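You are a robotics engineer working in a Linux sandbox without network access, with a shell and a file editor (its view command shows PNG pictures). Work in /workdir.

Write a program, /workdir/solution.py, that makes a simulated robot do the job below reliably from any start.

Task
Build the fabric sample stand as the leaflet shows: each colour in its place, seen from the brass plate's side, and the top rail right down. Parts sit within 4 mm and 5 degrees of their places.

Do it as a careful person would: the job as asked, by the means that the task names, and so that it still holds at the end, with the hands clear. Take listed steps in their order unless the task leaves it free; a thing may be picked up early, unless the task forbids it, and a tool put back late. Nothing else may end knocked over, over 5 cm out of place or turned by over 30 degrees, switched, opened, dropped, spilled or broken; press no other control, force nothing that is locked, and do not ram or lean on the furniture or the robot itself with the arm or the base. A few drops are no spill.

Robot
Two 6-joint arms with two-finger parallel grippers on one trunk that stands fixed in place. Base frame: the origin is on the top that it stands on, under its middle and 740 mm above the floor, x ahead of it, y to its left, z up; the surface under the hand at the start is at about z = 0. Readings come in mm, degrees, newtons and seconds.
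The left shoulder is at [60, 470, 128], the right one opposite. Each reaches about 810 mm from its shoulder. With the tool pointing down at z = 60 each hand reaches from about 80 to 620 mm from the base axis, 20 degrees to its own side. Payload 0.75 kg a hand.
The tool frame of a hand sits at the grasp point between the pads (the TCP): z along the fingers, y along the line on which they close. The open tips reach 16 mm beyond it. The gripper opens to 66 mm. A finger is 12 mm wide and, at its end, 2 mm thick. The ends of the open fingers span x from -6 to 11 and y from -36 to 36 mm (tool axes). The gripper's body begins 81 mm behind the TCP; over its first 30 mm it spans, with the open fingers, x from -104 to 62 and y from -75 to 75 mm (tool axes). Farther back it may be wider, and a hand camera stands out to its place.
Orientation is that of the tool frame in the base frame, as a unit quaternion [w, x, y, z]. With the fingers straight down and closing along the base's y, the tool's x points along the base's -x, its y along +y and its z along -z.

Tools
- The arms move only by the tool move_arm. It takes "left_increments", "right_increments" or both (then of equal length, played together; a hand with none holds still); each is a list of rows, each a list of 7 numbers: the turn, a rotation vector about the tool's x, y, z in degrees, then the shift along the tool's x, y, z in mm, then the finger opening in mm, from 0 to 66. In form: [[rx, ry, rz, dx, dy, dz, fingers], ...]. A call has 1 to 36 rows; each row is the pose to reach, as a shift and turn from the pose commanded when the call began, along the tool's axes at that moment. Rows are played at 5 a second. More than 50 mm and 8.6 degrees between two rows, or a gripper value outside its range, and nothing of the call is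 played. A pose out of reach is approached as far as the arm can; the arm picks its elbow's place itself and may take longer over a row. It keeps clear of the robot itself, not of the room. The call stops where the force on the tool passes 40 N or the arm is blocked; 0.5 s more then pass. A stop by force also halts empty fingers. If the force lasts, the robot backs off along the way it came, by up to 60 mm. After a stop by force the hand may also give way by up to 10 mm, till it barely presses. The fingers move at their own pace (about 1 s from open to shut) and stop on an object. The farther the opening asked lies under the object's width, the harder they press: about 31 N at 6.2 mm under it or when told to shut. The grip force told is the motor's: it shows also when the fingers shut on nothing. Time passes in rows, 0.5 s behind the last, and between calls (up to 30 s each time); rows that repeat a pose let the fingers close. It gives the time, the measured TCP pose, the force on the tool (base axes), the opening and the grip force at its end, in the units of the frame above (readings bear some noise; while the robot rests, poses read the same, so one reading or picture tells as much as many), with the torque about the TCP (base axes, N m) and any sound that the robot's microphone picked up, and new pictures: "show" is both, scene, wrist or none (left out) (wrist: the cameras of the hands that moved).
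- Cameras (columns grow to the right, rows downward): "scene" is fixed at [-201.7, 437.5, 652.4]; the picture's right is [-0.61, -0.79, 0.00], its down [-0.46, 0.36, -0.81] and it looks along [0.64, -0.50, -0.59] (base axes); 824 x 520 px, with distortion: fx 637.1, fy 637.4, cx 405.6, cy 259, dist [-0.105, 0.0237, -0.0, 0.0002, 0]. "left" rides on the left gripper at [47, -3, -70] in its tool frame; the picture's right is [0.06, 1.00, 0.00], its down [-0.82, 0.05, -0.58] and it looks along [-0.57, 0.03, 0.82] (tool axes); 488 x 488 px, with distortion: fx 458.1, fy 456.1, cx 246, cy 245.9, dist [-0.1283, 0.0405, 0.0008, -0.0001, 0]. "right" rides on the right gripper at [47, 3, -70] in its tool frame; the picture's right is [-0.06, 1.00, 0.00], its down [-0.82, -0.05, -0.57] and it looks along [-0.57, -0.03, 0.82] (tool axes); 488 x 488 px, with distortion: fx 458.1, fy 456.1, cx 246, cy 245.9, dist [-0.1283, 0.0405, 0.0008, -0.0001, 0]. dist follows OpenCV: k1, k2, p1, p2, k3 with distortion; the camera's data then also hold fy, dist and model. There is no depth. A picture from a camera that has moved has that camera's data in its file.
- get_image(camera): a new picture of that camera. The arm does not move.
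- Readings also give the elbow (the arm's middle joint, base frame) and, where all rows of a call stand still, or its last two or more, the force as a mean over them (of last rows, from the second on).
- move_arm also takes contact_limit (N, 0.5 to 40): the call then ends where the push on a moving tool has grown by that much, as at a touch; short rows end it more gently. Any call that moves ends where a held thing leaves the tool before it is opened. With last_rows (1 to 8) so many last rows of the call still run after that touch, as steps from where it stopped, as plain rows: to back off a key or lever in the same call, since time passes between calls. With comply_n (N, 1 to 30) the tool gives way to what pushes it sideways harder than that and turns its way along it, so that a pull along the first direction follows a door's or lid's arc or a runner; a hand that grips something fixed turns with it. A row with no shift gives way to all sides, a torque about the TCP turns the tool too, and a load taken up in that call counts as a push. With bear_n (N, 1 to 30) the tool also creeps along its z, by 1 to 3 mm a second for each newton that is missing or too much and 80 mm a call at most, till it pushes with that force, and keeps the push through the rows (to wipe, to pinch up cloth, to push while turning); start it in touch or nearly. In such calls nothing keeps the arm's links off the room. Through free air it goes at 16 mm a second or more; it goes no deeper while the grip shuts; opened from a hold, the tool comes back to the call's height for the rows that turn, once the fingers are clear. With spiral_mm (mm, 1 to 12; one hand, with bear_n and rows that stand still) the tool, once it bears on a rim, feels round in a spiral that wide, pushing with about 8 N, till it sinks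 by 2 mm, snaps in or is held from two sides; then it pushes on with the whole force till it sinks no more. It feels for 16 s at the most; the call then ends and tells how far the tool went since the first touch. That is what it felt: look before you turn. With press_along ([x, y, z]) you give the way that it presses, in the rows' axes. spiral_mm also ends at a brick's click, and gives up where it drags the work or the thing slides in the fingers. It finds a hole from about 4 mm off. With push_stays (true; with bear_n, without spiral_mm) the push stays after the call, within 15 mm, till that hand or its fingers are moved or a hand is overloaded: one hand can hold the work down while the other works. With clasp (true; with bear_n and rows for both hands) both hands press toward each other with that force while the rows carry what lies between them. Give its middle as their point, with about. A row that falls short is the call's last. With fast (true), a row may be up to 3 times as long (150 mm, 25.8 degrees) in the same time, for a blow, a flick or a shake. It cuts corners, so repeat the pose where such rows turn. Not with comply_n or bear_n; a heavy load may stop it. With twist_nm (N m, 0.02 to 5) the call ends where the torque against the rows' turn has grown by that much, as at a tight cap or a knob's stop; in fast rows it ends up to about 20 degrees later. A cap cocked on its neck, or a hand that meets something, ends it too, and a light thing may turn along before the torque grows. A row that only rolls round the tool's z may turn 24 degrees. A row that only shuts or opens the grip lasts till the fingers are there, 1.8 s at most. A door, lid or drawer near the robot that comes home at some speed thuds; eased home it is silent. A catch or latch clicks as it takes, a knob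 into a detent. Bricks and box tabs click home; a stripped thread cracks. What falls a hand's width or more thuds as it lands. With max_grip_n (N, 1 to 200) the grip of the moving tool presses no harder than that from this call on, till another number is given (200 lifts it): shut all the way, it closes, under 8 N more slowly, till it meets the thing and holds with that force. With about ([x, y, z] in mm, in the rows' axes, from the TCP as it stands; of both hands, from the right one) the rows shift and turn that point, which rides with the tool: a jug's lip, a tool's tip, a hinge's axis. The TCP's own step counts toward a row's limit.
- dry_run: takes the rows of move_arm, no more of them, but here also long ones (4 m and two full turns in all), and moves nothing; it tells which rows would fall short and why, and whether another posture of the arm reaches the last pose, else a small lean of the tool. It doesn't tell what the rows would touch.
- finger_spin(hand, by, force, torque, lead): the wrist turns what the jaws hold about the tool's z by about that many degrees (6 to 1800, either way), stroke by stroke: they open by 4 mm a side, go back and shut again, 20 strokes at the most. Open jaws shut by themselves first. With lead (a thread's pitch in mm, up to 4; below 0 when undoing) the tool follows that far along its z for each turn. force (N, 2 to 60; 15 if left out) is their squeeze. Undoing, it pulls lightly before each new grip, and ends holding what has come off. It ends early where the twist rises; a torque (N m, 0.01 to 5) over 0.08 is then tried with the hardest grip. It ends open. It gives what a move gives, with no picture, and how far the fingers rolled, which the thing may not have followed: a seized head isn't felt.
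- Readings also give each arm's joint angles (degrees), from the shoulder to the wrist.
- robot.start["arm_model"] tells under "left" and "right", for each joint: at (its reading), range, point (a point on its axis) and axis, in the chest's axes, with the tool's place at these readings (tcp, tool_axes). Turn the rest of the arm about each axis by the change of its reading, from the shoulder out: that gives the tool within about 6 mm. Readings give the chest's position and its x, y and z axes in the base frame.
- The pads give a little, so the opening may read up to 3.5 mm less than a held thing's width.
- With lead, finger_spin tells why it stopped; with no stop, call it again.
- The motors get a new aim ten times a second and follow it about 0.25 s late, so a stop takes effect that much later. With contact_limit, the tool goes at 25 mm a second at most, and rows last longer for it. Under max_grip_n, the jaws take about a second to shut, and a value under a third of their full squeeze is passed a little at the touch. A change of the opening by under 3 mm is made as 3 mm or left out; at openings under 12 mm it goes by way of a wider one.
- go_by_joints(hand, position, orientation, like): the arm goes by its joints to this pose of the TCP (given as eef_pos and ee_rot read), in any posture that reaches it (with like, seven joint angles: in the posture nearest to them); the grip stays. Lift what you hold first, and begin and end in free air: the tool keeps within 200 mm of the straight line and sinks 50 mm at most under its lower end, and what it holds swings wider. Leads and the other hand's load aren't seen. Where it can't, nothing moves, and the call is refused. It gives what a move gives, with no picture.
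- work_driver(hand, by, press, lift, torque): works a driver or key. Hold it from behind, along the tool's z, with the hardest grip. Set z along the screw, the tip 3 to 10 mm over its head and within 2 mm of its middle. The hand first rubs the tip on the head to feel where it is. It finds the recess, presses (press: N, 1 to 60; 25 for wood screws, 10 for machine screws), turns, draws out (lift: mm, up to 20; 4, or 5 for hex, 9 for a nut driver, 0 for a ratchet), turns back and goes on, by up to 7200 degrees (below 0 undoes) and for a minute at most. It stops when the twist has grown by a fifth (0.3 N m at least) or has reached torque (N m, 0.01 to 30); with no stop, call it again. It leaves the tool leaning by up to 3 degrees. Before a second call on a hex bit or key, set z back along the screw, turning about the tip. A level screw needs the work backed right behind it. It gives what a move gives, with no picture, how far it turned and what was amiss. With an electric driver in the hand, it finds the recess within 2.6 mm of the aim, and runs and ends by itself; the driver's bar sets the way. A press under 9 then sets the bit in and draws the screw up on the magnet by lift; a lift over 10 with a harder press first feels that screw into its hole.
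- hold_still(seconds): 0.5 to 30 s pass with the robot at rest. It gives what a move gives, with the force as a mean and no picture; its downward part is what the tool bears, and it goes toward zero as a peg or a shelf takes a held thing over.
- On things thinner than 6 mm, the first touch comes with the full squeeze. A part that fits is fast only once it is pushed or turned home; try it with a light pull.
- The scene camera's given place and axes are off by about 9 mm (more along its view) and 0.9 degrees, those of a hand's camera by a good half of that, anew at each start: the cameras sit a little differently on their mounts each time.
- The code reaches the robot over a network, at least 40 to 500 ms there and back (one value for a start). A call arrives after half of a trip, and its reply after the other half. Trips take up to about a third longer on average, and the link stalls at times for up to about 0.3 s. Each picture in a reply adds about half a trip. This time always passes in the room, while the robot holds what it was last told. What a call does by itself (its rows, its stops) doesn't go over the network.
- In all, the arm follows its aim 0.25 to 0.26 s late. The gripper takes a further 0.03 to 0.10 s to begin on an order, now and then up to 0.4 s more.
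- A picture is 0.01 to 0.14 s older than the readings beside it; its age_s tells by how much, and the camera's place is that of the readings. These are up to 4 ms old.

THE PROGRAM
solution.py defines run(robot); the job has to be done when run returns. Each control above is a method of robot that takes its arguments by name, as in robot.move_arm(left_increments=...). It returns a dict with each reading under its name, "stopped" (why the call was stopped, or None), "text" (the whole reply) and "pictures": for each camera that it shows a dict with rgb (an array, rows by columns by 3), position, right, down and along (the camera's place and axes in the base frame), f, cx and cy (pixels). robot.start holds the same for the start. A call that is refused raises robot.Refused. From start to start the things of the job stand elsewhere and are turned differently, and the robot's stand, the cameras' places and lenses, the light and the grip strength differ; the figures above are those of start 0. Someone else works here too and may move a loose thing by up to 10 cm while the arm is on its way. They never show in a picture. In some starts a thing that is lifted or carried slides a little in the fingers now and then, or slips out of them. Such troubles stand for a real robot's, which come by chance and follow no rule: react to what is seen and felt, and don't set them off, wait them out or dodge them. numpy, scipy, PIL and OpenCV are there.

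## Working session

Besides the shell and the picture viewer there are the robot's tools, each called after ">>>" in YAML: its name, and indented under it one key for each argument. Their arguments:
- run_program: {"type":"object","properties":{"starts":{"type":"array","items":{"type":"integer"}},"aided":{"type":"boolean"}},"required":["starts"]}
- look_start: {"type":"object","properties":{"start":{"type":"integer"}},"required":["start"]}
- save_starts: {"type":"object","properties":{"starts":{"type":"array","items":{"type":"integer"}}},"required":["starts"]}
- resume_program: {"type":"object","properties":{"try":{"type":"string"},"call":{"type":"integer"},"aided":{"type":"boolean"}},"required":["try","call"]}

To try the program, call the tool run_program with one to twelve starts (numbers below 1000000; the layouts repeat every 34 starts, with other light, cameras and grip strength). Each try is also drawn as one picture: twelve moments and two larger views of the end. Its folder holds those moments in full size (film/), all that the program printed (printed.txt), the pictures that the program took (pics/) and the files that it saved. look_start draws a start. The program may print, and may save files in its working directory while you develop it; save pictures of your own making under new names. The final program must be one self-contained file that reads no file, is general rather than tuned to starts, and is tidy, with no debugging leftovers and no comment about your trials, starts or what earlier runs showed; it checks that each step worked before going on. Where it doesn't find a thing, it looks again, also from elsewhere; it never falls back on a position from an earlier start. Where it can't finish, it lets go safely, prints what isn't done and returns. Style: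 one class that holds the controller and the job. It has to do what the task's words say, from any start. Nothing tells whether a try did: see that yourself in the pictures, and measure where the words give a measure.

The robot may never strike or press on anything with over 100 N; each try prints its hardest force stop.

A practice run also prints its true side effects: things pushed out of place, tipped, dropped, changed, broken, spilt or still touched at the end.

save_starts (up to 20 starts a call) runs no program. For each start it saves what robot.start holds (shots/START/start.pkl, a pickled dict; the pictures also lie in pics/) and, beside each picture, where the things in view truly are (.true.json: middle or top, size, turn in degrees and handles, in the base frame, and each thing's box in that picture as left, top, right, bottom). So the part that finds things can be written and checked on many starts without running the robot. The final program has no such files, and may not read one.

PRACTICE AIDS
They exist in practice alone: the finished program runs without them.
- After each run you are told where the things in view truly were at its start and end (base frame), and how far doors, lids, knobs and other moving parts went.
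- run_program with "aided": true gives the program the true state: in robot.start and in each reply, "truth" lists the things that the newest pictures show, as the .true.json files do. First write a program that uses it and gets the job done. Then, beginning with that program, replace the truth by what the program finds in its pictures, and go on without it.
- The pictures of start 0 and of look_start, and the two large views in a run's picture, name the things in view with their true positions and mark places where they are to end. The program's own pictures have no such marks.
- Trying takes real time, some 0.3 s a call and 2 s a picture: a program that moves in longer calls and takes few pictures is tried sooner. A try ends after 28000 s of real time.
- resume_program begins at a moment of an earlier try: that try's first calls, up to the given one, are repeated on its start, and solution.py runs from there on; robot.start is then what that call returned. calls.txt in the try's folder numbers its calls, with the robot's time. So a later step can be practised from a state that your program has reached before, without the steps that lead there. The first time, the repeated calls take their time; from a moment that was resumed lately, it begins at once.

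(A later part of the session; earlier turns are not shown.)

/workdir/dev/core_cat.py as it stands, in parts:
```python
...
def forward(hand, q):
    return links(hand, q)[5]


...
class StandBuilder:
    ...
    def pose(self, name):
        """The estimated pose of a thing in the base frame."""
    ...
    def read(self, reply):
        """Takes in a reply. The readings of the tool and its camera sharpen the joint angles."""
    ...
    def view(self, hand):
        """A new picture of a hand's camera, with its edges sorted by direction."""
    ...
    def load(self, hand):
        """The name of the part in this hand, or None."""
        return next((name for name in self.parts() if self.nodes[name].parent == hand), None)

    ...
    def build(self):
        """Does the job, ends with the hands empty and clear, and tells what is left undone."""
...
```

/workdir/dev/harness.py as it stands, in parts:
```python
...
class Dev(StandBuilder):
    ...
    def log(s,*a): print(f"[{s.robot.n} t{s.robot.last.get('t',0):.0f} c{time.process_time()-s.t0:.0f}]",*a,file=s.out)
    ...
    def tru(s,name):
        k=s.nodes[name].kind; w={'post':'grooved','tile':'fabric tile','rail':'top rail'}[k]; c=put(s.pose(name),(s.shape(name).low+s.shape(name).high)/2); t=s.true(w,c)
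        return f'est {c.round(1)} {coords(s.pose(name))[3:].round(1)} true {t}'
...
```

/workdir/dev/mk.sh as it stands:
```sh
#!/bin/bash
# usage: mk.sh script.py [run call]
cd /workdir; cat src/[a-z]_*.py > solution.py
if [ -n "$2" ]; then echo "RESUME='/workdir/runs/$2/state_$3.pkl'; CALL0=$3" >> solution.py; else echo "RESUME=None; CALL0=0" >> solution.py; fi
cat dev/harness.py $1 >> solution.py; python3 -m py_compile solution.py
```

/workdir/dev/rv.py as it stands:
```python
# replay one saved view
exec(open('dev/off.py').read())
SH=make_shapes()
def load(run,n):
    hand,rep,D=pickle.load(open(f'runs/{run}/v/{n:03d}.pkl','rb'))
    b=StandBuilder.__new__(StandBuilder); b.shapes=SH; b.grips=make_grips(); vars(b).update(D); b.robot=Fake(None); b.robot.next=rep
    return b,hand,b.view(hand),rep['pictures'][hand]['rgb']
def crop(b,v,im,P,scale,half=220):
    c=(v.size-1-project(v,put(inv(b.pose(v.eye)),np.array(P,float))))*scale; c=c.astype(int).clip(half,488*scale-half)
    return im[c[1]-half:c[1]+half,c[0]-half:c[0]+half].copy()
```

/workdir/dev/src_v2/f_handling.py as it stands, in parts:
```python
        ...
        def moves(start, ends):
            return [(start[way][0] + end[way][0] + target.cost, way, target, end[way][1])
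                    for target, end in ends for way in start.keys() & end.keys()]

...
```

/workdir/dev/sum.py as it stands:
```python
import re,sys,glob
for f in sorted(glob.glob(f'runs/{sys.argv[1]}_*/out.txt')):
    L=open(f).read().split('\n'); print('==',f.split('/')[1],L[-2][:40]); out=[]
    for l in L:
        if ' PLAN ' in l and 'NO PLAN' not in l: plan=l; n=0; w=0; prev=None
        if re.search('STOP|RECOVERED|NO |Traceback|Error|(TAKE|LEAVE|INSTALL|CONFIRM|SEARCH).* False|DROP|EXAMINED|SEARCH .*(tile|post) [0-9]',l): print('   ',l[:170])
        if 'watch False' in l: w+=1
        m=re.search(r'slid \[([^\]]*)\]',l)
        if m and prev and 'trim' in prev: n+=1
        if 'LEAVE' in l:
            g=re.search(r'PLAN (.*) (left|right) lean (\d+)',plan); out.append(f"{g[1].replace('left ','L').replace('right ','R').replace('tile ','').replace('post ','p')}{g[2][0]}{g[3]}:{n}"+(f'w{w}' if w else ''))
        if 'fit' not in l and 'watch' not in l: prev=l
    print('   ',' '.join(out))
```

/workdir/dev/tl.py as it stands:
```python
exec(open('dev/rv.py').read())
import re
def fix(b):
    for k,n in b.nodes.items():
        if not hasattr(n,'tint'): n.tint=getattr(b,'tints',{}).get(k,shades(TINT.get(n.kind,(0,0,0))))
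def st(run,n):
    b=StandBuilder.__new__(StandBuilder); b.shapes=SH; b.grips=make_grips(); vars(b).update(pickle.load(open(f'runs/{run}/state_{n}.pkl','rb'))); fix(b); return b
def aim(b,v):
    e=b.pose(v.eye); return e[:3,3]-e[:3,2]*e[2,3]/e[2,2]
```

```bash
cd /workdir; grep -A34 'PLAN left tile 3' runs/038_start171/out.txt | grep -v ' fit ' | cut -c1-200 | tail -9; grep -A40 'PLAN post 3' runs/038_start171/out.txt | grep -v ' fit ' | cut -c1-200 | head -5;  cat > /tmp/t.py <<'E'
exec(open('dev/tl.py').read())
M=pickle.load(open('runs/038_start171/moves.pkl','rb'))
for j in range(263,271):
    h,q0,qg,q1,l,w,n=M[j]; p=forward(h,qg)
    print(j,h,q0.round(1),(q1-qg).round(1),p[:3,3].round(),(forward(h,q1)[:3,3]-p[:3,3]).round(1),n)
E
python3 /tmp/t.py
```

```text
[544 t1174 c158]   slid [ 1.1 -2.  21.6 -1.  -0.4  0.2] [10.4, -14.3, 6.1] 10.9
[546 t1182 c161]   SPLAY 110 -0.2 [(335.0, -236.0), (335.0, -168.0), (335.0, -100.0), (337.0, -32.0), (336.0, 36.0)] est [335.8   4.6 140.4] [-0.9 -0.4  0.3] true ([338.0, 1.0, 140.0], -90.0, 1)
[550 t1191 c162]   TINT 111 left tile 3 [-0.17 -1.09 -1.23] [ 0.29 -0.1   0.03] 0.18
[550 t1191 c162] CONFIRM left tile 3 True base est [335.2   5.4 118.3] [-0.1  0.2  0.2] true ([335.0, 2.0, 119.0], -90.0, 0)
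[550 t1191 c162] LEAVE left tile 3 True [-0.1 -0.  -1.  -0.1  0.1  0.1] est [335.2   5.4 118.3] [-0.1  0.2  0.2] true ([335.0, 2.0, 119.0], -90.0, 0)
[550 t1191 c162] INSTALL left tile 3 True
[550 t1191 c162] MARK left tile 3
[550 t1191 c165] PLAN right tile 2 right lean 10 [-0. -1.] to [335. -63.  91.  -0.   0.   0.] fall 0.0
[555 t1208 c165]   trim 0 [-0.1  0.  -0.6] [-0.1 -0.   0.1]
[190 t0 c77] PLAN post 3 left lean 35 [-0.8  0. ] to [335. -28.  12.   0.   0.   0.] fall 0.0
[194 t385 c77]   trim 0 [-0.7  1.1  0.4] [ 0.4  0.1 -0. ]
[196 t388 c77]   trim 1 [ 0.5 -0.8  0.8] [-0.3 -0.2  0.1]
[198 t393 c77] TAKE post 3 True 18.8 [-1.4  0.  -0.3 -0.   0.3  0. ]
[202 t412 c79]   watch True hd 26 rel [-0.5 -1.4 44.5 -0.  -1.   0. ] slip [ 1.  -0.4  1.  -0.2 -1.   0.1] est [333.3 -29.5 129.3] [-0.  -0.9  0.2] true ([336.0, -32.0, 127.0], -90.0, 0)
263 left [ 55.2  25.8  59.4  11.2  78.5 -34. ] [ 0.   0.1 -0.3 -0.   0.5 -0.1] [336.   5. 210.] [-0.8  0.3  0.6] 1
264 left [ 55.3  25.8  59.1  11.2  78.8 -34.1] [ 0.  -0.1 -0.  -0.2  0.1  0.3] [336.   5. 211.] [0.1 0.3 0.8] 1
265 left [ 55.3  25.7  59.1  11.   78.7 -33.7] [ 0.   0.3 -0.1 -0.2 -0.1 -0.3] [337.   4. 198.] [ 0.9 -0.7 -2.3] 7
266 left [ 55.4  27.5  59.   10.8  78.5 -34. ] [ 0.  -0.   0.  -0.2 -0.3  0. ] [338.   3. 191.] [ 0.9 -0.3  0.1] 3
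267 left [ 55.4  27.9  59.   10.6  78.3 -34. ] [-0.1 -0.6 -0.8  0.2  0.4  0.2] [336.   5. 149.] [ 0.9 -1.2 10.6] 15
268 right [ 62.8 -19.  109.9  -3.8  50.8   2.5] [-0.1 -0.1  0.1  0.3 -0.2 -0.1] [193. -61. 245.] [ 0.  -0.1 -0.1] 19
269 left [ 55.3  25.3  70.5  11.7  66.9 -36.2] [-0.1 -0.1 -0.3  0.1  0.3 -0.1] [336.  21. 214.] [0.1 0.5 2.4] 8
270 right [ 86.7  -6.1 105.4 -42.   54.9  83.1] [-0.1  0.2 -0.2  0.2  0.2 -0.4] [179. -75. 262.] [-0.1  0.4 -0.1] 8
```

```bash
cd /workdir; cat dev/s7.py; cat dev/s8.py; python3 dev/sum.py 035 | cut -c1-200; ls runs | tr '\n' ' '; df -h /workdir | tail -1
```

```text
def script(b):
    rng=np.random.default_rng(int(abs(b.robot.start['left_eef_pos'][0])*10+b.robot.start['pictures']['left']['f']*100))
    todo={f'post {rng.integers(5)}',f'left tile {rng.integers(4)}',f'right tile {rng.integers(4)}'}
    if rng.random()<0.5: todo.add('rail')
    b.log('DROPS',todo); follow=Dev.follow
    def dropping(s,hand,path,**k):
        name=s.load(hand)
        if name in todo and not s.arms[hand].gap and len(path)>6 and norm(np.ptp(path,axis=0))>15:
            todo.discard(name); f=rng.uniform(0.05,0.8); follow(s,hand,path[:max(1,int(len(path)*f))]); s.log('DROP',name,round(f,2),coords(s.pose(name)).round())
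            s.robot.move_arm(**{hand+'_increments':[[0,0,0,0,0,0,40.0 if name!='rail' else 60.]]*3}); s.fingers(hand,0)
        return follow(s,hand,path,**k)
    Dev.follow=dropping
    b.build()
def script(b):
    name=NAME; step=[x for x in b.steps() if x[1]==name][0]
    if b.recover(name,[]): b.install(*step[1:])
== 035_start36 [540 t1741 c442] MARK right tile 3
    [0 t0 c0] DROPS {'right tile 3', 'left tile 2', 'rail', 'post 0'}
    [183 t512 c66] DROP post 0 0.76 [383.  85. 108.  -3.  -2.   2.]
    [216 t636 c114] CONFIRM post 0 False post rack est [542.1 124.7  82.1] [-0.  -0.3 11. ] true ([468.0, 81.0, 10.0], 59.0, 90)
    [222 t654 c114] CONFIRM post 0 False base est [333.3  89.2  85.7] [0.  0.1 0.2] true ([335.0, 18.0, 85.0], -90.0, 0)
    [227 t686 c156] SEARCH post 0 left [395.6 103.7  10.   75.6  58.3  58.3]
    [233 t727 c160] EXAMINED post 0 est [466.7  84.5  10. ] [75.9 58.7 57.8] true ([468.0, 81.0, 10.0], 59.0, 90)
    [233 t727 c160] RECOVERED post 0 True
    [326 t1014 c228] DROP left tile 2 0.57 [345. 110. 195.  -4.  -3.  11.]
    [359 t1134 c274] CONFIRM left tile 2 False left rack est [307.6 241.8  34.2] [ 0.   0.5 23.7] true ([265.0, 221.0, 34.0], -66.0, 0)
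    [364 t1151 c274] CONFIRM left tile 2 False base est [333.4 -12.9  61.1] [ 0.2 -0.  -0.1] true ([335.0, 51.0, 62.0], -90.0, 0)
    [367 t1162 c279] SEARCH left tile 2 left [310.3 162.4  -0.    0.   -0.   39.4]
    [367 t1162 c279] RECOVERED left tile 2 True
    [448 t1396 c302] DROP right tile 3 0.75 [ 345. -195.  198.    2.   -3.   -0.]
    [479 t1508 c343] CONFIRM right tile 3 False right rack est [ 378.4 -291.9   33.3] [-0.1 -0.1  0.2] true ([330.0, -296.0, 34.0], -90.0, 0)
    [484 t1524 c344] CONFIRM right tile 3 False base est [ 333.8 -148.8   60.4] [-0.1 -0.2  0.2] true ([336.0, -84.0, 62.0], -90.0, 0)
    [491 t1544 c359] SEARCH right tile 3 right [ 400.  -243.2    0.    -0.     0.    41.9]
    [491 t1544 c359] RECOVERED right tile 3 True
    [499 t1570 c362] TAKE right tile 3 False 24.0 [ -1.5  -0.2 -59.2   0.1   0.3   0.1]
    [534 t1714 c435] SEARCH right tile 3 right [ 322.8 -308.9   26.1   -0.4   90.     0.4]
    [540 t1741 c441] EXAMINED right tile 3 est [ 352.  -302.4   24.1] [-0.2 92.2  1. ] true ([330.0, -296.0, 34.0], -90.0, 0)
    [540 t1741 c441] RECOVERED right tile 3 True
    [540 t1741 c442] NO PLAN right tile 3
    [540 t1741 c442] INSTALL right tile 3 False
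    p4l60:1 p3l45:1 p2l35:1 p1l25:1 p0l90:0 p0l45:1 R1r40:1 L2l20:1 L0l30:1
== 035_start37 [197 t686 c188] MARK post 2
    [0 t0 c0] DROPS {'left tile 0', 'right tile 2', 'post 2'}
    [144 t426 c68] DROP post 2 0.48 [433. 219. 222.  -5. -14.  -1.]
    [179 t563 c120] CONFIRM post 2 False post rack est [475.9 294.   78.3] [ 0.2  0.2 -6.2] true ([463.0, 248.0, 81.0], -96.0, 0)
    [184 t583 c121] CONFIRM post 2 False base est [291.3  -0.6  84.9] [-0.2  0.2 -0.6] true ([285.0, -68.0, 85.0], -90.0, 0)
    [191 t637 c177] SEARCH post 2 left [521.1 220.6  11.  -68.3  69.9  68.3]
    [197 t686 c185] EXAMINED post 2 est [519.1 290.6  10.8] [ 72.4  63.6 -67.2] true ([469.0, 221.0, 39.0], -97.0, 90)
    [197 t686 c185] RECOVERED post 2 True
    [197 t686 c188] NO PLAN post 2
    [197 t686 c188] INSTALL post 2 False
    p4l45:1 p3l35:2
== 035_start63 
    [0 t0 c0] DROPS {'right tile 3', 'left tile 0', 'post 3'}
    [100 t323 c62] DROP post 3 0.36 [424. 254. 196.   2. -13. -14.]
    [135 t459 c116] CONFIRM post 3 False post rack est [449.  334.   78.5] [-0.4 -0.3 -9.3] true ([445.0, 286.0, 81.0], -99.0, 0)
    [140 t479 c116] CONFIRM post 3 False base est [278.5 -69.7  83.5] [ 0.6 -0.5 -0.4] true ([285.0, -136.0, 85.0], -90.0, 0)
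    [145 t511 c155] SEARCH post 3 left [393.1 298.5  10.   46.6 -96.5 -96.5]
    [151 t552 c158] EXAMINED post 3 est [337.3 342.6   9.8] [ 46.4 -96.1 -96.6] true ([339.0, 344.0, 10.0], 142.0, 90)
    [151 t552 c158] RECOVERED post 3 True
    [156 t566 c161] TAKE post 3 False 32.9 [  1.4 -89.3 -65.5   0.8  -0.4   0.4]
    [184 t674 c226] SEARCH post 3 left [393.7 298.3   9.9  46.7 -96.4 -96.4]
    [190 t711 c229] EXAMINED post 3 est [337.1 342.7   9.8] [ 46.5 -96.  -96.6] true ([339.0, 344.0, 10.0], 142.0, 90)
    [190 t711 c229] RECOVERED post 3 True
    [195 t727 c231] STOPPED left None ["left hand out of reach, approached as far as the arm can: row 3 (row 3: the arm would meet the robot's body; short by 3.0 mm and 0.0 d
    [203 t737 c231] STOPPED left None ["left hand out of reach, approached as far as the arm can: row 2 (row 2: the arm would meet the robot's body; short by 10.0 mm and 0.0 
    [205 t741 c231] TAKE post 3 False 32.9 [  0.5 -90.3 -38.8  -0.2   0.2   0.2]
    [237 t880 c328] SEARCH post 3 left [393.2 298.7  10.   46.7 -96.4 -96.4]
    [243 t921 c330] EXAMINED post 3 est [336.9 342.4   9.9] [ 46.4 -96.1 -96.5] true ([339.0, 344.0, 10.0], 142.0, 90)
    [243 t921 c330] RECOVERED post 3 True
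    [248 t936 c334] TAKE post 3 False 32.9 [  3.6 -91.9 -64.9   0.3  -0.4   0.5]
    [278 t1047 c398] SEARCH post 3 left [393.2 298.3  10.   46.7 -96.4 -96.4]
    [284 t1083 c401] EXAMINED post 3 est [336.8 342.5   9.8] [ 46.4 -96.  -96.6] true ([339.0, 344.0, 10.0], 142.0, 90)
    [284 t1083 c401] RECOVERED post 3 True
    [289 t1098 c403] STOPPED left None ["left hand out of reach, approached as far as the arm can: row 3 (row 3: the arm would meet the robot's body; short by 3.0 mm and 0.0 
    [294 t1105 c403] STOPPED left None ["left hand out of reach, approached as far as the arm can: row 2 (row 2: the arm would meet the robot's body; short by 9.0 mm and 0.0 
    [296 t1109 c403] TAKE post 3 False 32.9 [  3.7 -86.9 -38.2  -0.1  -0.7   0.3]
    [324 t1210 c461] SEARCH post 3 left [393.2 298.3   9.9  46.7 -96.4 -96.4]
    [330 t1246 c464] EXAMINED post 3 est [336.5 342.5  10. ] [ 46.4 -96.  -96.6] true ([339.0, 344.0, 10.0], 142.0, 90)
    [330 t1246 c464] RECOVERED post 3 True
    [504 t1749 c523] DROP left tile 0 0.71 [183. 259.  38.   0.   0.  -6.]
    [539 t1871 c565] RECOVERED left tile 0 True
    [587 t1999 c580] DROP right tile 3 0.05 [ 343. -243.   59.    0.   -1.   13.]
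    [589 t2002 c580] Traceback (most recent call last):
        s.nr=getattr(s,'nr',0)+1; assert s.nr<7; s.st=None; s.log('RECOVER',name); s.mark('mishap'); r=super().recover(name,*a); s.log('RECOVERED',name,r); return r
    AssertionError
    p4l45:1 p3l90:1 p2l15:1 p1l15:1 p0l15:1 R1r40:1 L2l10:1 L0l20:1
002_start1 004_start0 005_start0 005_start3 006_start0 006_start3 007_start0 008_start0 009_start3 010_start3 011_start0 011_start13 011_start19 011_start26 011_start32 011_start7 012_start0 012_start3 013_start3 014_start3 015_start3 016_start0 016_start21 016_start22 017_start0 018_start1 018_start2 018_start4 018_start5 018_start6 018_start7 018_start8 018_start9 019_start10 019_start11 019_start12 019_start13 019_start14 019_start4 019_start5 019_start7 020_start11 021_start7 022_start15 022_start16 022_start17 022_start18 023_start18 024_start20 024_start23 024_start24 024_start25 024_start27 024_start28 025_start28 026_start28 027_start27 027_start28 027_start29 027_start30 027_start31 027_start33 028_start28 029_start30 030_start30 031_start30 031_start35 031_start44 031_start46 032_start46 033_start18 034_start18 035_start36 035_start37 035_start63 036_start103 036_start105 036_start107 036_start109 036_start112 036_start114 036_start117 036_start120 036_start124 036_start131 036_start132 036_start133 037_start103 037_start136 037_start138 037_start140 037_start142 037_start144 037_start145 037_start147 037_start149 037_start150 037_start152 037_start153 038_start155 038_start157 038_start159 038_start160 038_start161 038_start162 038_start163 038_start164 038_start168 038_start169 038_start171 038_start174 /dev/vda        252G   14G   68G  17% /
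```

```bash
cd /workdir; cat > dev/s9.py <<'E'
def script(b):
    take=Dev.take
    def take2(s,hand,name,grip):
        z=s.pose(name)[2,3]; r=take(s,hand,name,grip)
        if r: s.view(hand); s.log('LIFTED',name,round(s.pose(name)[2,3]-z),s.tru(name))
        return r
    Dev.take=take2
    b.build()
E
dev/mk.sh dev/s9.py
```

```text
(no output)
```

>>> run_program:
  starts: [155,157,160,174,201,202,203,205,206,207,208,209]
  aided: true

```text
start 155: the program ran to its end; ended at 1604 s after 561 calls; force stops 0; side effects: none; picture: runs/039_start155/film.png
truly, at the start (base frame, mm): grooved post middle [531.0, 317.0, 81.0], turned -106.0 degrees; grooved post middle [518.0, 271.0, 81.0], turned -106.0 degrees; grooved post middle [505.0, 224.0, 81.0], turned -106.0 degrees; grooved post middle [492.0, 178.0, 81.0], turned -106.0 degrees; grooved post middle [479.0, 132.0, 81.0], turned -106.0 degrees; fabric tile middle [286.0, -319.0, 34.0], turned -100.0 degrees; fabric tile middle [282.0, 231.0, 34.0], turned -113.0 degrees; fabric tile middle [194.0, 269.0, 34.0], turned -113.0 degrees; fabric tile middle [381.0, -335.0, 34.0], turned -100.0 degrees; fabric tile middle [326.0, 212.0, 34.0], turned -113.0 degrees; fabric tile middle [333.0, -327.0, 34.0], turned -100.0 degrees; fabric tile middle [239.0, -311.0, 34.0], turned -100.0 degrees; fabric tile middle [238.0, 250.0, 34.0], turned -113.0 degrees; top rail middle [458.0, -359.0, 10.0], turned 89.0 degrees; tile holder middle [310.0, -323.0, 10.0], turned -100.0 degrees; model vase middle [313.0, 522.0, 19.0], turned -90.0 degrees
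truly, at the end (base frame, mm): grooved post middle [335.0, -186.0, 85.0], turned -90.0 degrees; grooved post middle [335.0, -118.0, 85.0], turned -90.0 degrees; grooved post middle [335.0, -50.0, 85.0], turned -90.0 degrees; grooved post middle [335.0, 18.0, 85.0], turned -90.0 degrees; grooved post middle [335.0, 86.0, 85.0], turned -90.0 degrees; fabric tile middle [335.0, 52.0, 62.0], turned -90.0 degrees; fabric tile middle [335.0, -16.0, 62.0], turned -90.0 degrees; fabric tile middle [335.0, -84.0, 62.0], turned -89.0 degrees; fabric tile middle [335.0, -152.0, 62.0], turned -90.0 degrees; fabric tile middle [335.0, 52.0, 119.0], turned -90.0 degrees; fabric tile middle [336.0, -15.0, 119.0], turned -90.0 degrees; fabric tile middle [336.0, -83.0, 119.0], turned -90.0 degrees; fabric tile middle [336.0, -151.0, 119.0], turned -90.0 degrees; top rail middle [336.0, -49.0, 159.0], turned 90.0 degrees; tile holder middle [310.0, -323.0, 10.0], turned -100.0 degrees; model vase middle [313.0, 522.0, 19.0], turned -90.0 degrees
The stand is built.

start 157: the program ran to its end; ended at 1593 s after 580 calls; force stops 0; side effects: none; picture: runs/039_start157/film.png
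truly, at the start (base frame, mm): grooved post middle [529.0, 385.0, 81.0], turned -107.0 degrees; grooved post middle [515.0, 339.0, 81.0], turned -107.0 degrees; grooved post middle [501.0, 293.0, 81.0], turned -107.0 degrees; grooved post middle [487.0, 247.0, 81.0], turned -107.0 degrees; grooved post middle [473.0, 202.0, 81.0], turned -107.0 degrees; fabric tile middle [292.0, -255.0, 34.0], turned -88.0 degrees; fabric tile middle [316.0, 249.0, 34.0], turned -96.0 degrees; fabric tile middle [221.0, 260.0, 34.0], turned -96.0 degrees; fabric tile middle [388.0, -252.0, 34.0], turned -88.0 degrees; fabric tile middle [364.0, 244.0, 34.0], turned -96.0 degrees; fabric tile middle [340.0, -254.0, 34.0], turned -88.0 degrees; fabric tile middle [244.0, -256.0, 34.0], turned -88.0 degrees; fabric tile middle [268.0, 255.0, 34.0], turned -96.0 degrees; top rail middle [474.0, -152.0, 10.0], turned -87.0 degrees; tile holder middle [292.0, 252.0, 10.0], turned -96.0 degrees; tile holder middle [316.0, -254.0, 10.0], turned -88.0 degrees
truly, at the end (base frame, mm): grooved post middle [335.0, -136.0, 85.0], turned -90.0 degrees; grooved post middle [335.0, -68.0, 85.0], turned -90.0 degrees; grooved post middle [335.0, 0.0, 85.0], turned -90.0 degrees; grooved post middle [335.0, 68.0, 85.0], turned -90.0 degrees; grooved post middle [335.0, 136.0, 85.0], turned -90.0 degrees; fabric tile middle [335.0, 102.0, 62.0], turned -90.0 degrees; fabric tile middle [335.0, 34.0, 62.0], turned -89.0 degrees; fabric tile middle [335.0, -33.0, 62.0], turned -90.0 degrees; fabric tile middle [335.0, -102.0, 62.0], turned -90.0 degrees; fabric tile middle [336.0, 102.0, 119.0], turned -90.0 degrees; fabric tile middle [336.0, 34.0, 119.0], turned -90.0 degrees; fabric tile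 middle [335.0, -33.0, 119.0], turned -91.0 degrees; fabric tile middle [335.0, -101.0, 119.0], turned -90.0 degrees; top rail middle [335.0, 1.0, 159.0], turned -90.0 degrees; tile holder middle [292.0, 252.0, 10.0], turned -96.0 degrees; tile holder middle [316.0, -254.0, 10.0], turned -88.0 degrees
The stand is built.

start 160: the program ran to its end; ended at 1462 s after 594 calls; force stops 0; side effects: none; picture: runs/039_start160/film.png
truly, at the start (base frame, mm): grooved post middle [453.0, 373.0, 81.0], turned -74.0 degrees; grooved post middle [466.0, 327.0, 81.0], turned -74.0 degrees; grooved post middle [479.0, 281.0, 81.0], turned -74.0 degrees; grooved post middle [493.0, 235.0, 81.0], turned -74.0 degrees; grooved post middle [506.0, 189.0, 81.0], turned -74.0 degrees; fabric tile middle [243.0, -290.0, 34.0], turned -118.0 degrees; fabric tile middle [277.0, 236.0, 34.0], turned -88.0 degrees; fabric tile middle [181.0, 232.0, 34.0], turned -88.0 degrees; fabric tile middle [328.0, -335.0, 34.0], turned -118.0 degrees; fabric tile middle [325.0, 238.0, 34.0], turned -88.0 degrees; fabric tile middle [285.0, -313.0, 34.0], turned -118.0 degrees; fabric tile middle [201.0, -267.0, 34.0], turned -118.0 degrees; fabric tile middle [229.0, 234.0, 34.0], turned -88.0 degrees; top rail middle [422.0, -154.0, 10.0], turned 93.0 degrees; sample stand base middle [285.0, 0.0, 17.0], turned -90.0 degrees; model drawer middle [340.0, 563.0, 10.0], turned -90.0 degrees
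truly, at the end (base frame, mm): grooved post middle [285.0, -135.0, 85.0], turned -90.0 degrees; grooved post middle [285.0, -68.0, 85.0], turned -91.0 degrees; grooved post middle [285.0, 0.0, 85.0], turned -90.0 degrees; grooved post middle [285.0, 68.0, 85.0], turned -90.0 degrees; grooved post middle [285.0, 136.0, 85.0], turned -90.0 degrees; fabric tile middle [285.0, 102.0, 62.0], turned -90.0 degrees; fabric tile middle [285.0, 35.0, 62.0], turned -90.0 degrees; fabric tile middle [285.0, -34.0, 62.0], turned -90.0 degrees; fabric tile middle [285.0, -102.0, 62.0], turned -90.0 degrees; fabric tile middle [285.0, 103.0, 119.0], turned -90.0 degrees; fabric tile middle [285.0, 35.0, 119.0], turned -89.0 degrees; fabric tile middle [286.0, -33.0, 119.0], turned -91.0 degrees; fabric tile middle [286.0, -101.0, 119.0], turned -90.0 degrees; top rail middle [285.0, 2.0, 159.0], turned 90.0 degrees; tile holder middle [263.0, -301.0, 10.0], turned -118.0 degrees; tile holder middle [254.0, 235.0, 10.0], turned -88.0 degrees
The stand is built.

start 174: the program ran to its end; ended at 1517 s after 631 calls; force stops 0; side effects: none; picture: runs/039_start174/film.png
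truly, at the start (base frame, mm): grooved post middle [550.0, 263.0, 81.0], turned -98.0 degrees; grooved post middle [543.0, 215.0, 81.0], turned -98.0 degrees; grooved post middle [537.0, 168.0, 81.0], turned -98.0 degrees; grooved post middle [530.0, 120.0, 81.0], turned -98.0 degrees; grooved post middle [524.0, 73.0, 81.0], turned -98.0 degrees; fabric tile middle [265.0, -335.0, 34.0], turned -97.0 degrees; fabric tile middle [328.0, 158.0, 34.0], turned -113.0 degrees; fabric tile middle [240.0, 196.0, 34.0], turned -113.0 degrees; fabric tile middle [360.0, -346.0, 34.0], turned -97.0 degrees; fabric tile middle [372.0, 139.0, 34.0], turned -113.0 degrees; fabric tile middle [313.0, -341.0, 34.0], turned -97.0 degrees; fabric tile middle [217.0, -330.0, 34.0], turned -97.0 degrees; fabric tile middle [284.0, 177.0, 34.0], turned -113.0 degrees; top rail middle [466.0, -249.0, 10.0], turned -91.0 degrees; sample stand base middle [335.0, -100.0, 17.0], turned -90.0 degrees; tile holder middle [306.0, 168.0, 10.0], turned -113.0 degrees
truly, at the end (base frame, mm): grooved post middle [335.0, -236.0, 85.0], turned -90.0 degrees; grooved post middle [335.0, -168.0, 85.0], turned -90.0 degrees; grooved post middle [335.0, -100.0, 85.0], turned -90.0 degrees; grooved post middle [335.0, -32.0, 85.0], turned -90.0 degrees; grooved post middle [335.0, 36.0, 85.0], turned -90.0 degrees; fabric tile middle [335.0, 3.0, 62.0], turned -90.0 degrees; fabric tile middle [336.0, -65.0, 62.0], turned -90.0 degrees; fabric tile middle [335.0, -134.0, 62.0], turned -90.0 degrees; fabric tile middle [335.0, -202.0, 62.0], turned -90.0 degrees; fabric tile middle [336.0, 3.0, 119.0], turned -90.0 degrees; fabric tile middle [335.0, -65.0, 119.0], turned -90.0 degrees; fabric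 tile middle [335.0, -133.0, 119.0], turned -90.0 degrees; fabric tile middle [335.0, -202.0, 119.0], turned -90.0 degrees; top rail middle [335.0, -99.0, 159.0], turned -90.0 degrees; tile holder middle [288.0, -338.0, 10.0], turned -97.0 degrees; model vase middle [313.0, 472.0, 19.0], turned -90.0 degrees
The stand is built.

start 201: the program ran to its end; ended at 1905 s after 683 calls; force stops 0; side effects: none; picture: runs/039_start201/film.png
truly, at the start (base frame, mm): grooved post middle [483.0, 338.0, 81.0], turned -71.0 degrees; grooved post middle [499.0, 293.0, 81.0], turned -71.0 degrees; grooved post middle [515.0, 248.0, 81.0], turned -71.0 degrees; grooved post middle [530.0, 202.0, 81.0], turned -71.0 degrees; grooved post middle [546.0, 157.0, 81.0], turned -71.0 degrees; fabric tile middle [207.0, -350.0, 34.0], turned -86.0 degrees; fabric tile middle [298.0, 232.0, 34.0], turned -104.0 degrees; fabric tile middle [205.0, 255.0, 34.0], turned -104.0 degrees; fabric tile middle [303.0, -343.0, 34.0], turned -86.0 degrees; fabric tile middle [345.0, 221.0, 34.0], turned -104.0 degrees; fabric tile middle [255.0, -347.0, 34.0], turned -86.0 degrees; fabric tile middle [159.0, -354.0, 34.0], turned -86.0 degrees; fabric tile middle [251.0, 244.0, 34.0], turned -104.0 degrees; top rail middle [464.0, -138.0, 10.0], turned -83.0 degrees; tile holder middle [231.0, -348.0, 10.0], turned -86.0 degrees; model vase middle [313.0, 522.0, 19.0], turned -90.0 degrees
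truly, at the end (base frame, mm): grooved post middle [335.0, -186.0, 85.0], turned -90.0 degrees; grooved post middle [335.0, -118.0, 85.0], turned -90.0 degrees; grooved post middle [335.0, -50.0, 85.0], turned -90.0 degrees; grooved post middle [335.0, 18.0, 85.0], turned -90.0 degrees; grooved post middle [335.0, 86.0, 85.0], turned -90.0 degrees; fabric tile middle [335.0, 52.0, 62.0], turned -90.0 degrees; fabric tile middle [335.0, -16.0, 62.0], turned -90.0 degrees; fabric tile middle [335.0, -83.0, 62.0], turned -90.0 degrees; fabric tile middle [335.0, -152.0, 62.0], turned -90.0 degrees; fabric tile middle [336.0, 52.0, 119.0], turned -90.0 degrees; fabric tile middle [335.0, -15.0, 119.0], turned -90.0 degrees; fabric tile middle [335.0, -83.0, 119.0], turned 91.0 degrees; fabric tile middle [336.0, -152.0, 119.0], turned -90.0 degrees; top rail middle [336.0, -50.0, 159.0], turned -90.0 degrees; tile holder middle [231.0, -349.0, 10.0], turned -86.0 degrees; model vase middle [313.0, 522.0, 19.0], turned -90.0 degrees
The stand is built.

start 202: the program ran to its end; ended at 1393 s after 561 calls; force stops 0; side effects: none; picture: runs/039_start202/film.png
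truly, at the start (base frame, mm): grooved post middle [438.0, 376.0, 81.0], turned -76.0 degrees; grooved post middle [449.0, 330.0, 81.0], turned -76.0 degrees; grooved post middle [461.0, 283.0, 81.0], turned -76.0 degrees; grooved post middle [472.0, 236.0, 81.0], turned -76.0 degrees; grooved post middle [484.0, 190.0, 81.0], turned -76.0 degrees; fabric tile middle [199.0, -281.0, 34.0], turned -63.0 degrees; fabric tile middle [222.0, 254.0, 34.0], turned -85.0 degrees; fabric tile middle [127.0, 245.0, 34.0], turned -85.0 degrees; fabric tile middle [285.0, -238.0, 34.0], turned -63.0 degrees; fabric tile middle [270.0, 258.0, 34.0], turned -85.0 degrees; fabric tile middle [242.0, -260.0, 34.0], turned -63.0 degrees; fabric tile middle [156.0, -302.0, 34.0], turned -63.0 degrees; fabric tile middle [174.0, 249.0, 34.0], turned -85.0 degrees; top rail middle [391.0, -83.0, 10.0], turned -94.0 degrees; model vase middle [263.0, 572.0, 19.0], turned -90.0 degrees; model drawer middle [340.0, 563.0, 10.0], turned -90.0 degrees
truly, at the end (base frame, mm): grooved post middle [285.0, -136.0, 85.0], turned -90.0 degrees; grooved post middle [285.0, -68.0, 85.0], turned -90.0 degrees; grooved post middle [285.0, 0.0, 85.0], turned -90.0 degrees; grooved post middle [285.0, 68.0, 85.0], turned -90.0 degrees; grooved post middle [285.0, 136.0, 85.0], turned -90.0 degrees; fabric tile middle [285.0, 102.0, 62.0], turned -90.0 degrees; fabric tile middle [285.0, 34.0, 62.0], turned -90.0 degrees; fabric tile middle [285.0, -34.0, 62.0], turned -90.0 degrees; fabric tile middle [286.0, -102.0, 62.0], turned -90.0 degrees; fabric tile middle [285.0, 103.0, 119.0], turned -90.0 degrees; fabric tile middle [285.0, 35.0, 119.0], turned -90.0 degrees; fabric tile middle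 [285.0, -33.0, 119.0], turned -90.0 degrees; fabric tile middle [285.0, -102.0, 119.0], turned -90.0 degrees; top rail middle [286.0, 1.0, 159.0], turned -90.0 degrees; tile holder middle [219.0, -271.0, 10.0], turned -63.0 degrees; tile holder middle [198.0, 252.0, 10.0], turned -85.0 degrees
The stand is built.

start 203: the program ran to its end; ended at 1663 s after 595 calls; force stops 0; side effects: none; picture: runs/039_start203/film.png
truly, at the start (base frame, mm): grooved post middle [513.0, 313.0, 81.0], turned -84.0 degrees; grooved post middle [518.0, 265.0, 81.0], turned -84.0 degrees; grooved post middle [523.0, 218.0, 81.0], turned -84.0 degrees; grooved post middle [529.0, 170.0, 81.0], turned -84.0 degrees; grooved post middle [534.0, 122.0, 81.0], turned -84.0 degrees; fabric tile middle [266.0, -312.0, 34.0], turned -82.0 degrees; fabric tile middle [307.0, 223.0, 34.0], turned -109.0 degrees; fabric tile middle [216.0, 254.0, 34.0], turned -109.0 degrees; fabric tile middle [361.0, -299.0, 34.0], turned -82.0 degrees; fabric tile middle [353.0, 208.0, 34.0], turned -109.0 degrees; fabric tile middle [314.0, -305.0, 34.0], turned -82.0 degrees; fabric tile middle [262.0, 239.0, 34.0], turned -109.0 degrees; top rail middle [460.0, -178.0, 10.0], turned -78.0 degrees; sample stand base middle [335.0, -50.0, 17.0], turned -90.0 degrees; tile holder middle [285.0, 231.0, 10.0], turned -109.0 degrees; model vase middle [313.0, 522.0, 19.0], turned -90.0 degrees
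truly, at the end (base frame, mm): grooved post middle [335.0, -185.0, 85.0], turned -90.0 degrees; grooved post middle [335.0, -118.0, 85.0], turned -89.0 degrees; grooved post middle [335.0, -50.0, 85.0], turned -90.0 degrees; grooved post middle [335.0, 18.0, 85.0], turned -90.0 degrees; grooved post middle [335.0, 86.0, 85.0], turned -90.0 degrees; fabric tile middle [335.0, 52.0, 62.0], turned -90.0 degrees; fabric tile middle [335.0, -16.0, 62.0], turned -90.0 degrees; fabric tile middle [335.0, -84.0, 62.0], turned -90.0 degrees; fabric tile middle [335.0, -152.0, 62.0], turned -90.0 degrees; fabric tile middle [335.0, 53.0, 119.0], turned -90.0 degrees; fabric tile middle [334.0, -15.0, 119.0], turned -90.0 degrees; fabric tile middle [334.0, -83.0, 119.0], turned -90.0 degrees; fabric tile middle [335.0, -151.0, 119.0], turned -90.0 degrees; top rail middle [335.0, -48.0, 159.0], turned -90.0 degrees; tile holder middle [290.0, -309.0, 10.0], turned -82.0 degrees; model vase middle [313.0, 522.0, 19.0], turned -90.0 degrees
The stand is built.

start 205: the program ran to its end; ended at 1868 s after 767 calls; force stops 0; side effects: none; picture: runs/039_start205/film.png
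truly, at the start (base frame, mm): grooved post middle [578.0, 267.0, 81.0], turned -112.0 degrees; grooved post middle [559.0, 222.0, 81.0], turned -112.0 degrees; grooved post middle [541.0, 178.0, 81.0], turned -112.0 degrees; grooved post middle [523.0, 133.0, 81.0], turned -112.0 degrees; grooved post middle [505.0, 89.0, 81.0], turned -112.0 degrees; fabric tile middle [211.0, -354.0, 34.0], turned -100.0 degrees; fabric tile middle [276.0, 145.0, 34.0], turned -88.0 degrees; fabric tile middle [180.0, 142.0, 34.0], turned -88.0 degrees; fabric tile middle [305.0, -370.0, 34.0], turned -100.0 degrees; fabric tile middle [324.0, 146.0, 34.0], turned -88.0 degrees; fabric tile middle [258.0, -362.0, 34.0], turned -100.0 degrees; fabric tile middle [163.0, -346.0, 34.0], turned -100.0 degrees; fabric tile middle [228.0, 144.0, 34.0], turned -88.0 degrees; top rail middle [451.0, -226.0, 10.0], turned -87.0 degrees; sample stand base middle [335.0, -100.0, 17.0], turned -90.0 degrees; model drawer middle [390.0, 463.0, 10.0], turned -90.0 degrees
truly, at the end (base frame, mm): grooved post middle [335.0, -236.0, 85.0], turned -90.0 degrees; grooved post middle [335.0, -168.0, 85.0], turned -91.0 degrees; grooved post middle [335.0, -100.0, 85.0], turned -90.0 degrees; grooved post middle [335.0, -32.0, 85.0], turned -89.0 degrees; grooved post middle [335.0, 36.0, 85.0], turned -90.0 degrees; fabric tile middle [335.0, 2.0, 62.0], turned -90.0 degrees; fabric tile middle [335.0, -66.0, 62.0], turned -90.0 degrees; fabric tile middle [335.0, -134.0, 62.0], turned -89.0 degrees; fabric tile middle [335.0, -202.0, 62.0], turned -90.0 degrees; fabric tile middle [335.0, 2.0, 119.0], turned -90.0 degrees; fabric tile middle [336.0, -66.0, 119.0], turned -90.0 degrees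; fabric tile middle [335.0, -133.0, 119.0], turned -89.0 degrees; fabric tile middle [335.0, -201.0, 119.0], turned -91.0 degrees; top rail middle [336.0, -100.0, 159.0], turned -90.0 degrees; tile holder middle [234.0, -358.0, 10.0], turned -100.0 degrees; model drawer middle [390.0, 463.0, 10.0], turned -90.0 degrees
The stand is built.

start 206: the program ran to its end; ended at 1451 s after 588 calls; force stops 0; side effects: none; picture: runs/039_start206/film.png
truly, at the start (base frame, mm): grooved post middle [509.0, 309.0, 81.0], turned -79.0 degrees; grooved post middle [518.0, 262.0, 81.0], turned -79.0 degrees; grooved post middle [527.0, 214.0, 81.0], turned -79.0 degrees; grooved post middle [536.0, 167.0, 81.0], turned -79.0 degrees; grooved post middle [545.0, 120.0, 81.0], turned -79.0 degrees; fabric tile middle [282.0, -296.0, 34.0], turned -90.0 degrees; fabric tile middle [309.0, 240.0, 34.0], turned -66.0 degrees; fabric tile middle [221.0, 202.0, 34.0], turned -66.0 degrees; fabric tile middle [378.0, -295.0, 34.0], turned -90.0 degrees; fabric tile middle [353.0, 259.0, 34.0], turned -66.0 degrees; fabric tile middle [330.0, -295.0, 34.0], turned -90.0 degrees; fabric tile middle [265.0, 221.0, 34.0], turned -66.0 degrees; top rail middle [453.0, -282.0, 10.0], turned -97.0 degrees; sample stand base middle [335.0, -50.0, 17.0], turned -90.0 degrees; tile holder middle [287.0, 231.0, 10.0], turned -66.0 degrees; model vase middle [313.0, 522.0, 19.0], turned -90.0 degrees
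truly, at the end (base frame, mm): grooved post middle [335.0, -186.0, 85.0], turned -90.0 degrees; grooved post middle [335.0, -118.0, 85.0], turned -90.0 degrees; grooved post middle [335.0, -50.0, 85.0], turned -91.0 degrees; grooved post middle [335.0, 18.0, 85.0], turned -90.0 degrees; grooved post middle [335.0, 86.0, 85.0], turned -90.0 degrees; fabric tile middle [336.0, 52.0, 62.0], turned -90.0 degrees; fabric tile middle [336.0, -15.0, 62.0], turned -90.0 degrees; fabric tile middle [335.0, -84.0, 62.0], turned -90.0 degrees; fabric tile middle [336.0, -151.0, 62.0], turned -90.0 degrees; fabric tile middle [335.0, 52.0, 119.0], turned -90.0 degrees; fabric tile middle [335.0, -15.0, 119.0], turned -90.0 degrees; fabric tile middle [335.0, -84.0, 119.0], turned -90.0 degrees; fabric tile middle [336.0, -151.0, 119.0], turned -90.0 degrees; top rail middle [335.0, -49.0, 159.0], turned -90.0 degrees; tile holder middle [306.0, -296.0, 10.0], turned -90.0 degrees; model vase middle [313.0, 522.0, 19.0], turned -90.0 degrees
The stand is built.

start 207: the program ran to its end; ended at 1521 s after 570 calls; force stops 0; side effects: none; picture: runs/039_start207/film.png
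truly, at the start (base frame, mm): grooved post middle [477.0, 391.0, 81.0], turned -96.0 degrees; grooved post middle [472.0, 344.0, 81.0], turned -96.0 degrees; grooved post middle [468.0, 296.0, 81.0], turned -96.0 degrees; grooved post middle [463.0, 248.0, 81.0], turned -96.0 degrees; grooved post middle [458.0, 200.0, 81.0], turned -96.0 degrees; fabric tile middle [259.0, -265.0, 34.0], turned -123.0 degrees; fabric tile middle [284.0, 239.0, 34.0], turned -95.0 degrees; fabric tile middle [188.0, 248.0, 34.0], turned -95.0 degrees; fabric tile middle [340.0, -317.0, 34.0], turned -123.0 degrees; fabric tile middle [332.0, 235.0, 34.0], turned -95.0 degrees; fabric tile middle [299.0, -291.0, 34.0], turned -123.0 degrees; fabric tile middle [219.0, -239.0, 34.0], turned -123.0 degrees; fabric tile middle [236.0, 243.0, 34.0], turned -95.0 degrees; top rail middle [424.0, -185.0, 10.0], turned -93.0 degrees; tile holder middle [279.0, -278.0, 10.0], turned -123.0 degrees; tile holder middle [260.0, 241.0, 10.0], turned -95.0 degrees
truly, at the end (base frame, mm): grooved post middle [285.0, -136.0, 85.0], turned -90.0 degrees; grooved post middle [285.0, -68.0, 85.0], turned -90.0 degrees; grooved post middle [285.0, 0.0, 85.0], turned -90.0 degrees; grooved post middle [285.0, 68.0, 85.0], turned -90.0 degrees; grooved post middle [285.0, 136.0, 85.0], turned -90.0 degrees; fabric tile middle [286.0, 102.0, 62.0], turned -90.0 degrees; fabric tile middle [286.0, 35.0, 62.0], turned -90.0 degrees; fabric tile middle [285.0, -33.0, 62.0], turned -90.0 degrees; fabric tile middle [285.0, -102.0, 62.0], turned -90.0 degrees; fabric tile middle [286.0, 102.0, 119.0], turned -90.0 degrees; fabric tile middle [286.0, 35.0, 119.0], turned -90.0 degrees; fabric tile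 middle [285.0, -33.0, 119.0], turned -90.0 degrees; fabric tile middle [285.0, -102.0, 119.0], turned -90.0 degrees; top rail middle [286.0, 2.0, 159.0], turned -90.0 degrees; tile holder middle [279.0, -278.0, 10.0], turned -123.0 degrees; tile holder middle [260.0, 241.0, 10.0], turned -95.0 degrees
The stand is built.

start 208: the program ran to its end; ended at 1606 s after 690 calls; force stops 0; side effects: none; picture: runs/039_start208/film.png
truly, at the start (base frame, mm): grooved post middle [550.0, 263.0, 81.0], turned -98.0 degrees; grooved post middle [543.0, 215.0, 81.0], turned -98.0 degrees; grooved post middle [537.0, 168.0, 81.0], turned -98.0 degrees; grooved post middle [530.0, 120.0, 81.0], turned -98.0 degrees; grooved post middle [524.0, 73.0, 81.0], turned -98.0 degrees; fabric tile middle [265.0, -335.0, 34.0], turned -97.0 degrees; fabric tile middle [328.0, 158.0, 34.0], turned -113.0 degrees; fabric tile middle [240.0, 196.0, 34.0], turned -113.0 degrees; fabric tile middle [360.0, -346.0, 34.0], turned -97.0 degrees; fabric tile middle [372.0, 139.0, 34.0], turned -113.0 degrees; fabric tile middle [313.0, -341.0, 34.0], turned -97.0 degrees; fabric tile middle [217.0, -330.0, 34.0], turned -97.0 degrees; fabric tile middle [284.0, 177.0, 34.0], turned -113.0 degrees; top rail middle [466.0, -249.0, 10.0], turned -91.0 degrees; sample stand base middle [335.0, -100.0, 17.0], turned -90.0 degrees; model drawer middle [390.0, 463.0, 10.0], turned -90.0 degrees
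truly, at the end (base frame, mm): grooved post middle [335.0, -236.0, 85.0], turned -90.0 degrees; grooved post middle [335.0, -168.0, 85.0], turned -90.0 degrees; grooved post middle [335.0, -100.0, 85.0], turned -90.0 degrees; grooved post middle [335.0, -32.0, 85.0], turned -90.0 degrees; grooved post middle [335.0, 36.0, 85.0], turned -90.0 degrees; fabric tile middle [335.0, 2.0, 62.0], turned -89.0 degrees; fabric tile middle [335.0, -66.0, 62.0], turned -90.0 degrees; fabric tile middle [335.0, -134.0, 62.0], turned -89.0 degrees; fabric tile middle [335.0, -202.0, 62.0], turned -90.0 degrees; fabric tile middle [335.0, 2.0, 119.0], turned -89.0 degrees; fabric tile middle [336.0, -65.0, 119.0], turned -90.0 degrees; fabric tile middle [336.0, -134.0, 119.0], turned -90.0 degrees; fabric tile middle [335.0, -202.0, 119.0], turned -91.0 degrees; top rail middle [336.0, -99.0, 159.0], turned -90.0 degrees; tile holder middle [286.0, -338.0, 10.0], turned -97.0 degrees; model drawer middle [390.0, 463.0, 10.0], turned -90.0 degrees
The stand is built.

start 209: the program crashed; ended at 1267 s after 432 calls; force stops 0; side effects: none; picture: runs/039_start209/film.png
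truly, at the start (base frame, mm): grooved post middle [475.0, 321.0, 81.0], turned -85.0 degrees; grooved post middle [479.0, 274.0, 81.0], turned -85.0 degrees; grooved post middle [483.0, 226.0, 81.0], turned -85.0 degrees; grooved post middle [487.0, 178.0, 81.0], turned -85.0 degrees; grooved post middle [491.0, 130.0, 81.0], turned -85.0 degrees; fabric tile middle [233.0, -319.0, 34.0], turned -114.0 degrees; fabric tile middle [255.0, 218.0, 34.0], turned -116.0 degrees; fabric tile middle [169.0, 260.0, 34.0], turned -116.0 degrees; fabric tile middle [320.0, -358.0, 34.0], turned -114.0 degrees; fabric tile middle [298.0, 197.0, 34.0], turned -116.0 degrees; fabric tile middle [277.0, -338.0, 34.0], turned -114.0 degrees; fabric tile middle [189.0, -299.0, 34.0], turned -114.0 degrees; fabric tile middle [212.0, 239.0, 34.0], turned -116.0 degrees; top rail middle [478.0, -161.0, 10.0], turned -90.0 degrees; model vase middle [313.0, 522.0, 19.0], turned -90.0 degrees; model drawer middle [390.0, 513.0, 10.0], turned -90.0 degrees
truly, at the end (base frame, mm): grooved post middle [335.0, -186.0, 85.0], turned -90.0 degrees; grooved post middle [479.0, 274.0, 81.0], turned -82.0 degrees; grooved post middle [483.0, 226.0, 81.0], turned -85.0 degrees; grooved post middle [487.0, 178.0, 81.0], turned -85.0 degrees; grooved post middle [491.0, 130.0, 81.0], turned -85.0 degrees; fabric tile middle [233.0, -319.0, 34.0], turned -114.0 degrees; fabric tile middle [255.0, 218.0, 34.0], turned -116.0 degrees; fabric tile middle [169.0, 260.0, 34.0], turned -116.0 degrees; fabric tile middle [320.0, -358.0, 34.0], turned -114.0 degrees; fabric tile middle [298.0, 197.0, 34.0], turned -116.0 degrees; fabric tile middle [277.0, -338.0, 34.0], turned -114.0 degrees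; fabric tile middle [189.0, -299.0, 34.0], turned -114.0 degrees; fabric tile middle [212.0, 239.0, 34.0], turned -116.0 degrees; top rail middle [478.0, -161.0, 10.0], turned -90.0 degrees; post holder middle [483.0, 226.0, 14.0], turned -85.0 degrees; model drawer middle [390.0, 513.0, 10.0], turned -90.0 degrees
Traceback (most recent call last):
  File "solution.py", line 1491, in run
    try: script(b)
         ~~~~~~^^^
  File "solution.py", line 1501, in script
    b.build()
    ~~~~~~~^^
  File "solution.py", line 1365, in build
    if not self.install(name, seat, stops):
           ~~~~~~~~~~~~^^^^^^^^^^^^^^^^^^^
  File "solution.py", line 1448, in install
    r=super().install(name,*a); s.log('INSTALL',name,r); s.mark(name); return r
  File "solution.py", line 1338, in install
    if not self.recover(name, [origin] + [target] * taken):
           ~~~~~~~~~~~~^^^^^^^^^^^^^^^^^^^^^^^^^^^^^^^^^^^
  File "solution.py", line 1455, in recover
    s.nr=getattr(s,'nr',0)+1; assert s.nr<7; s.st=None; s.log('RECOVER',name); s.mark('mishap'); r=super().recover(name,*a); s.log('RECOVERED',name,r); return r
                                     ^^^^^^
AssertionError
```

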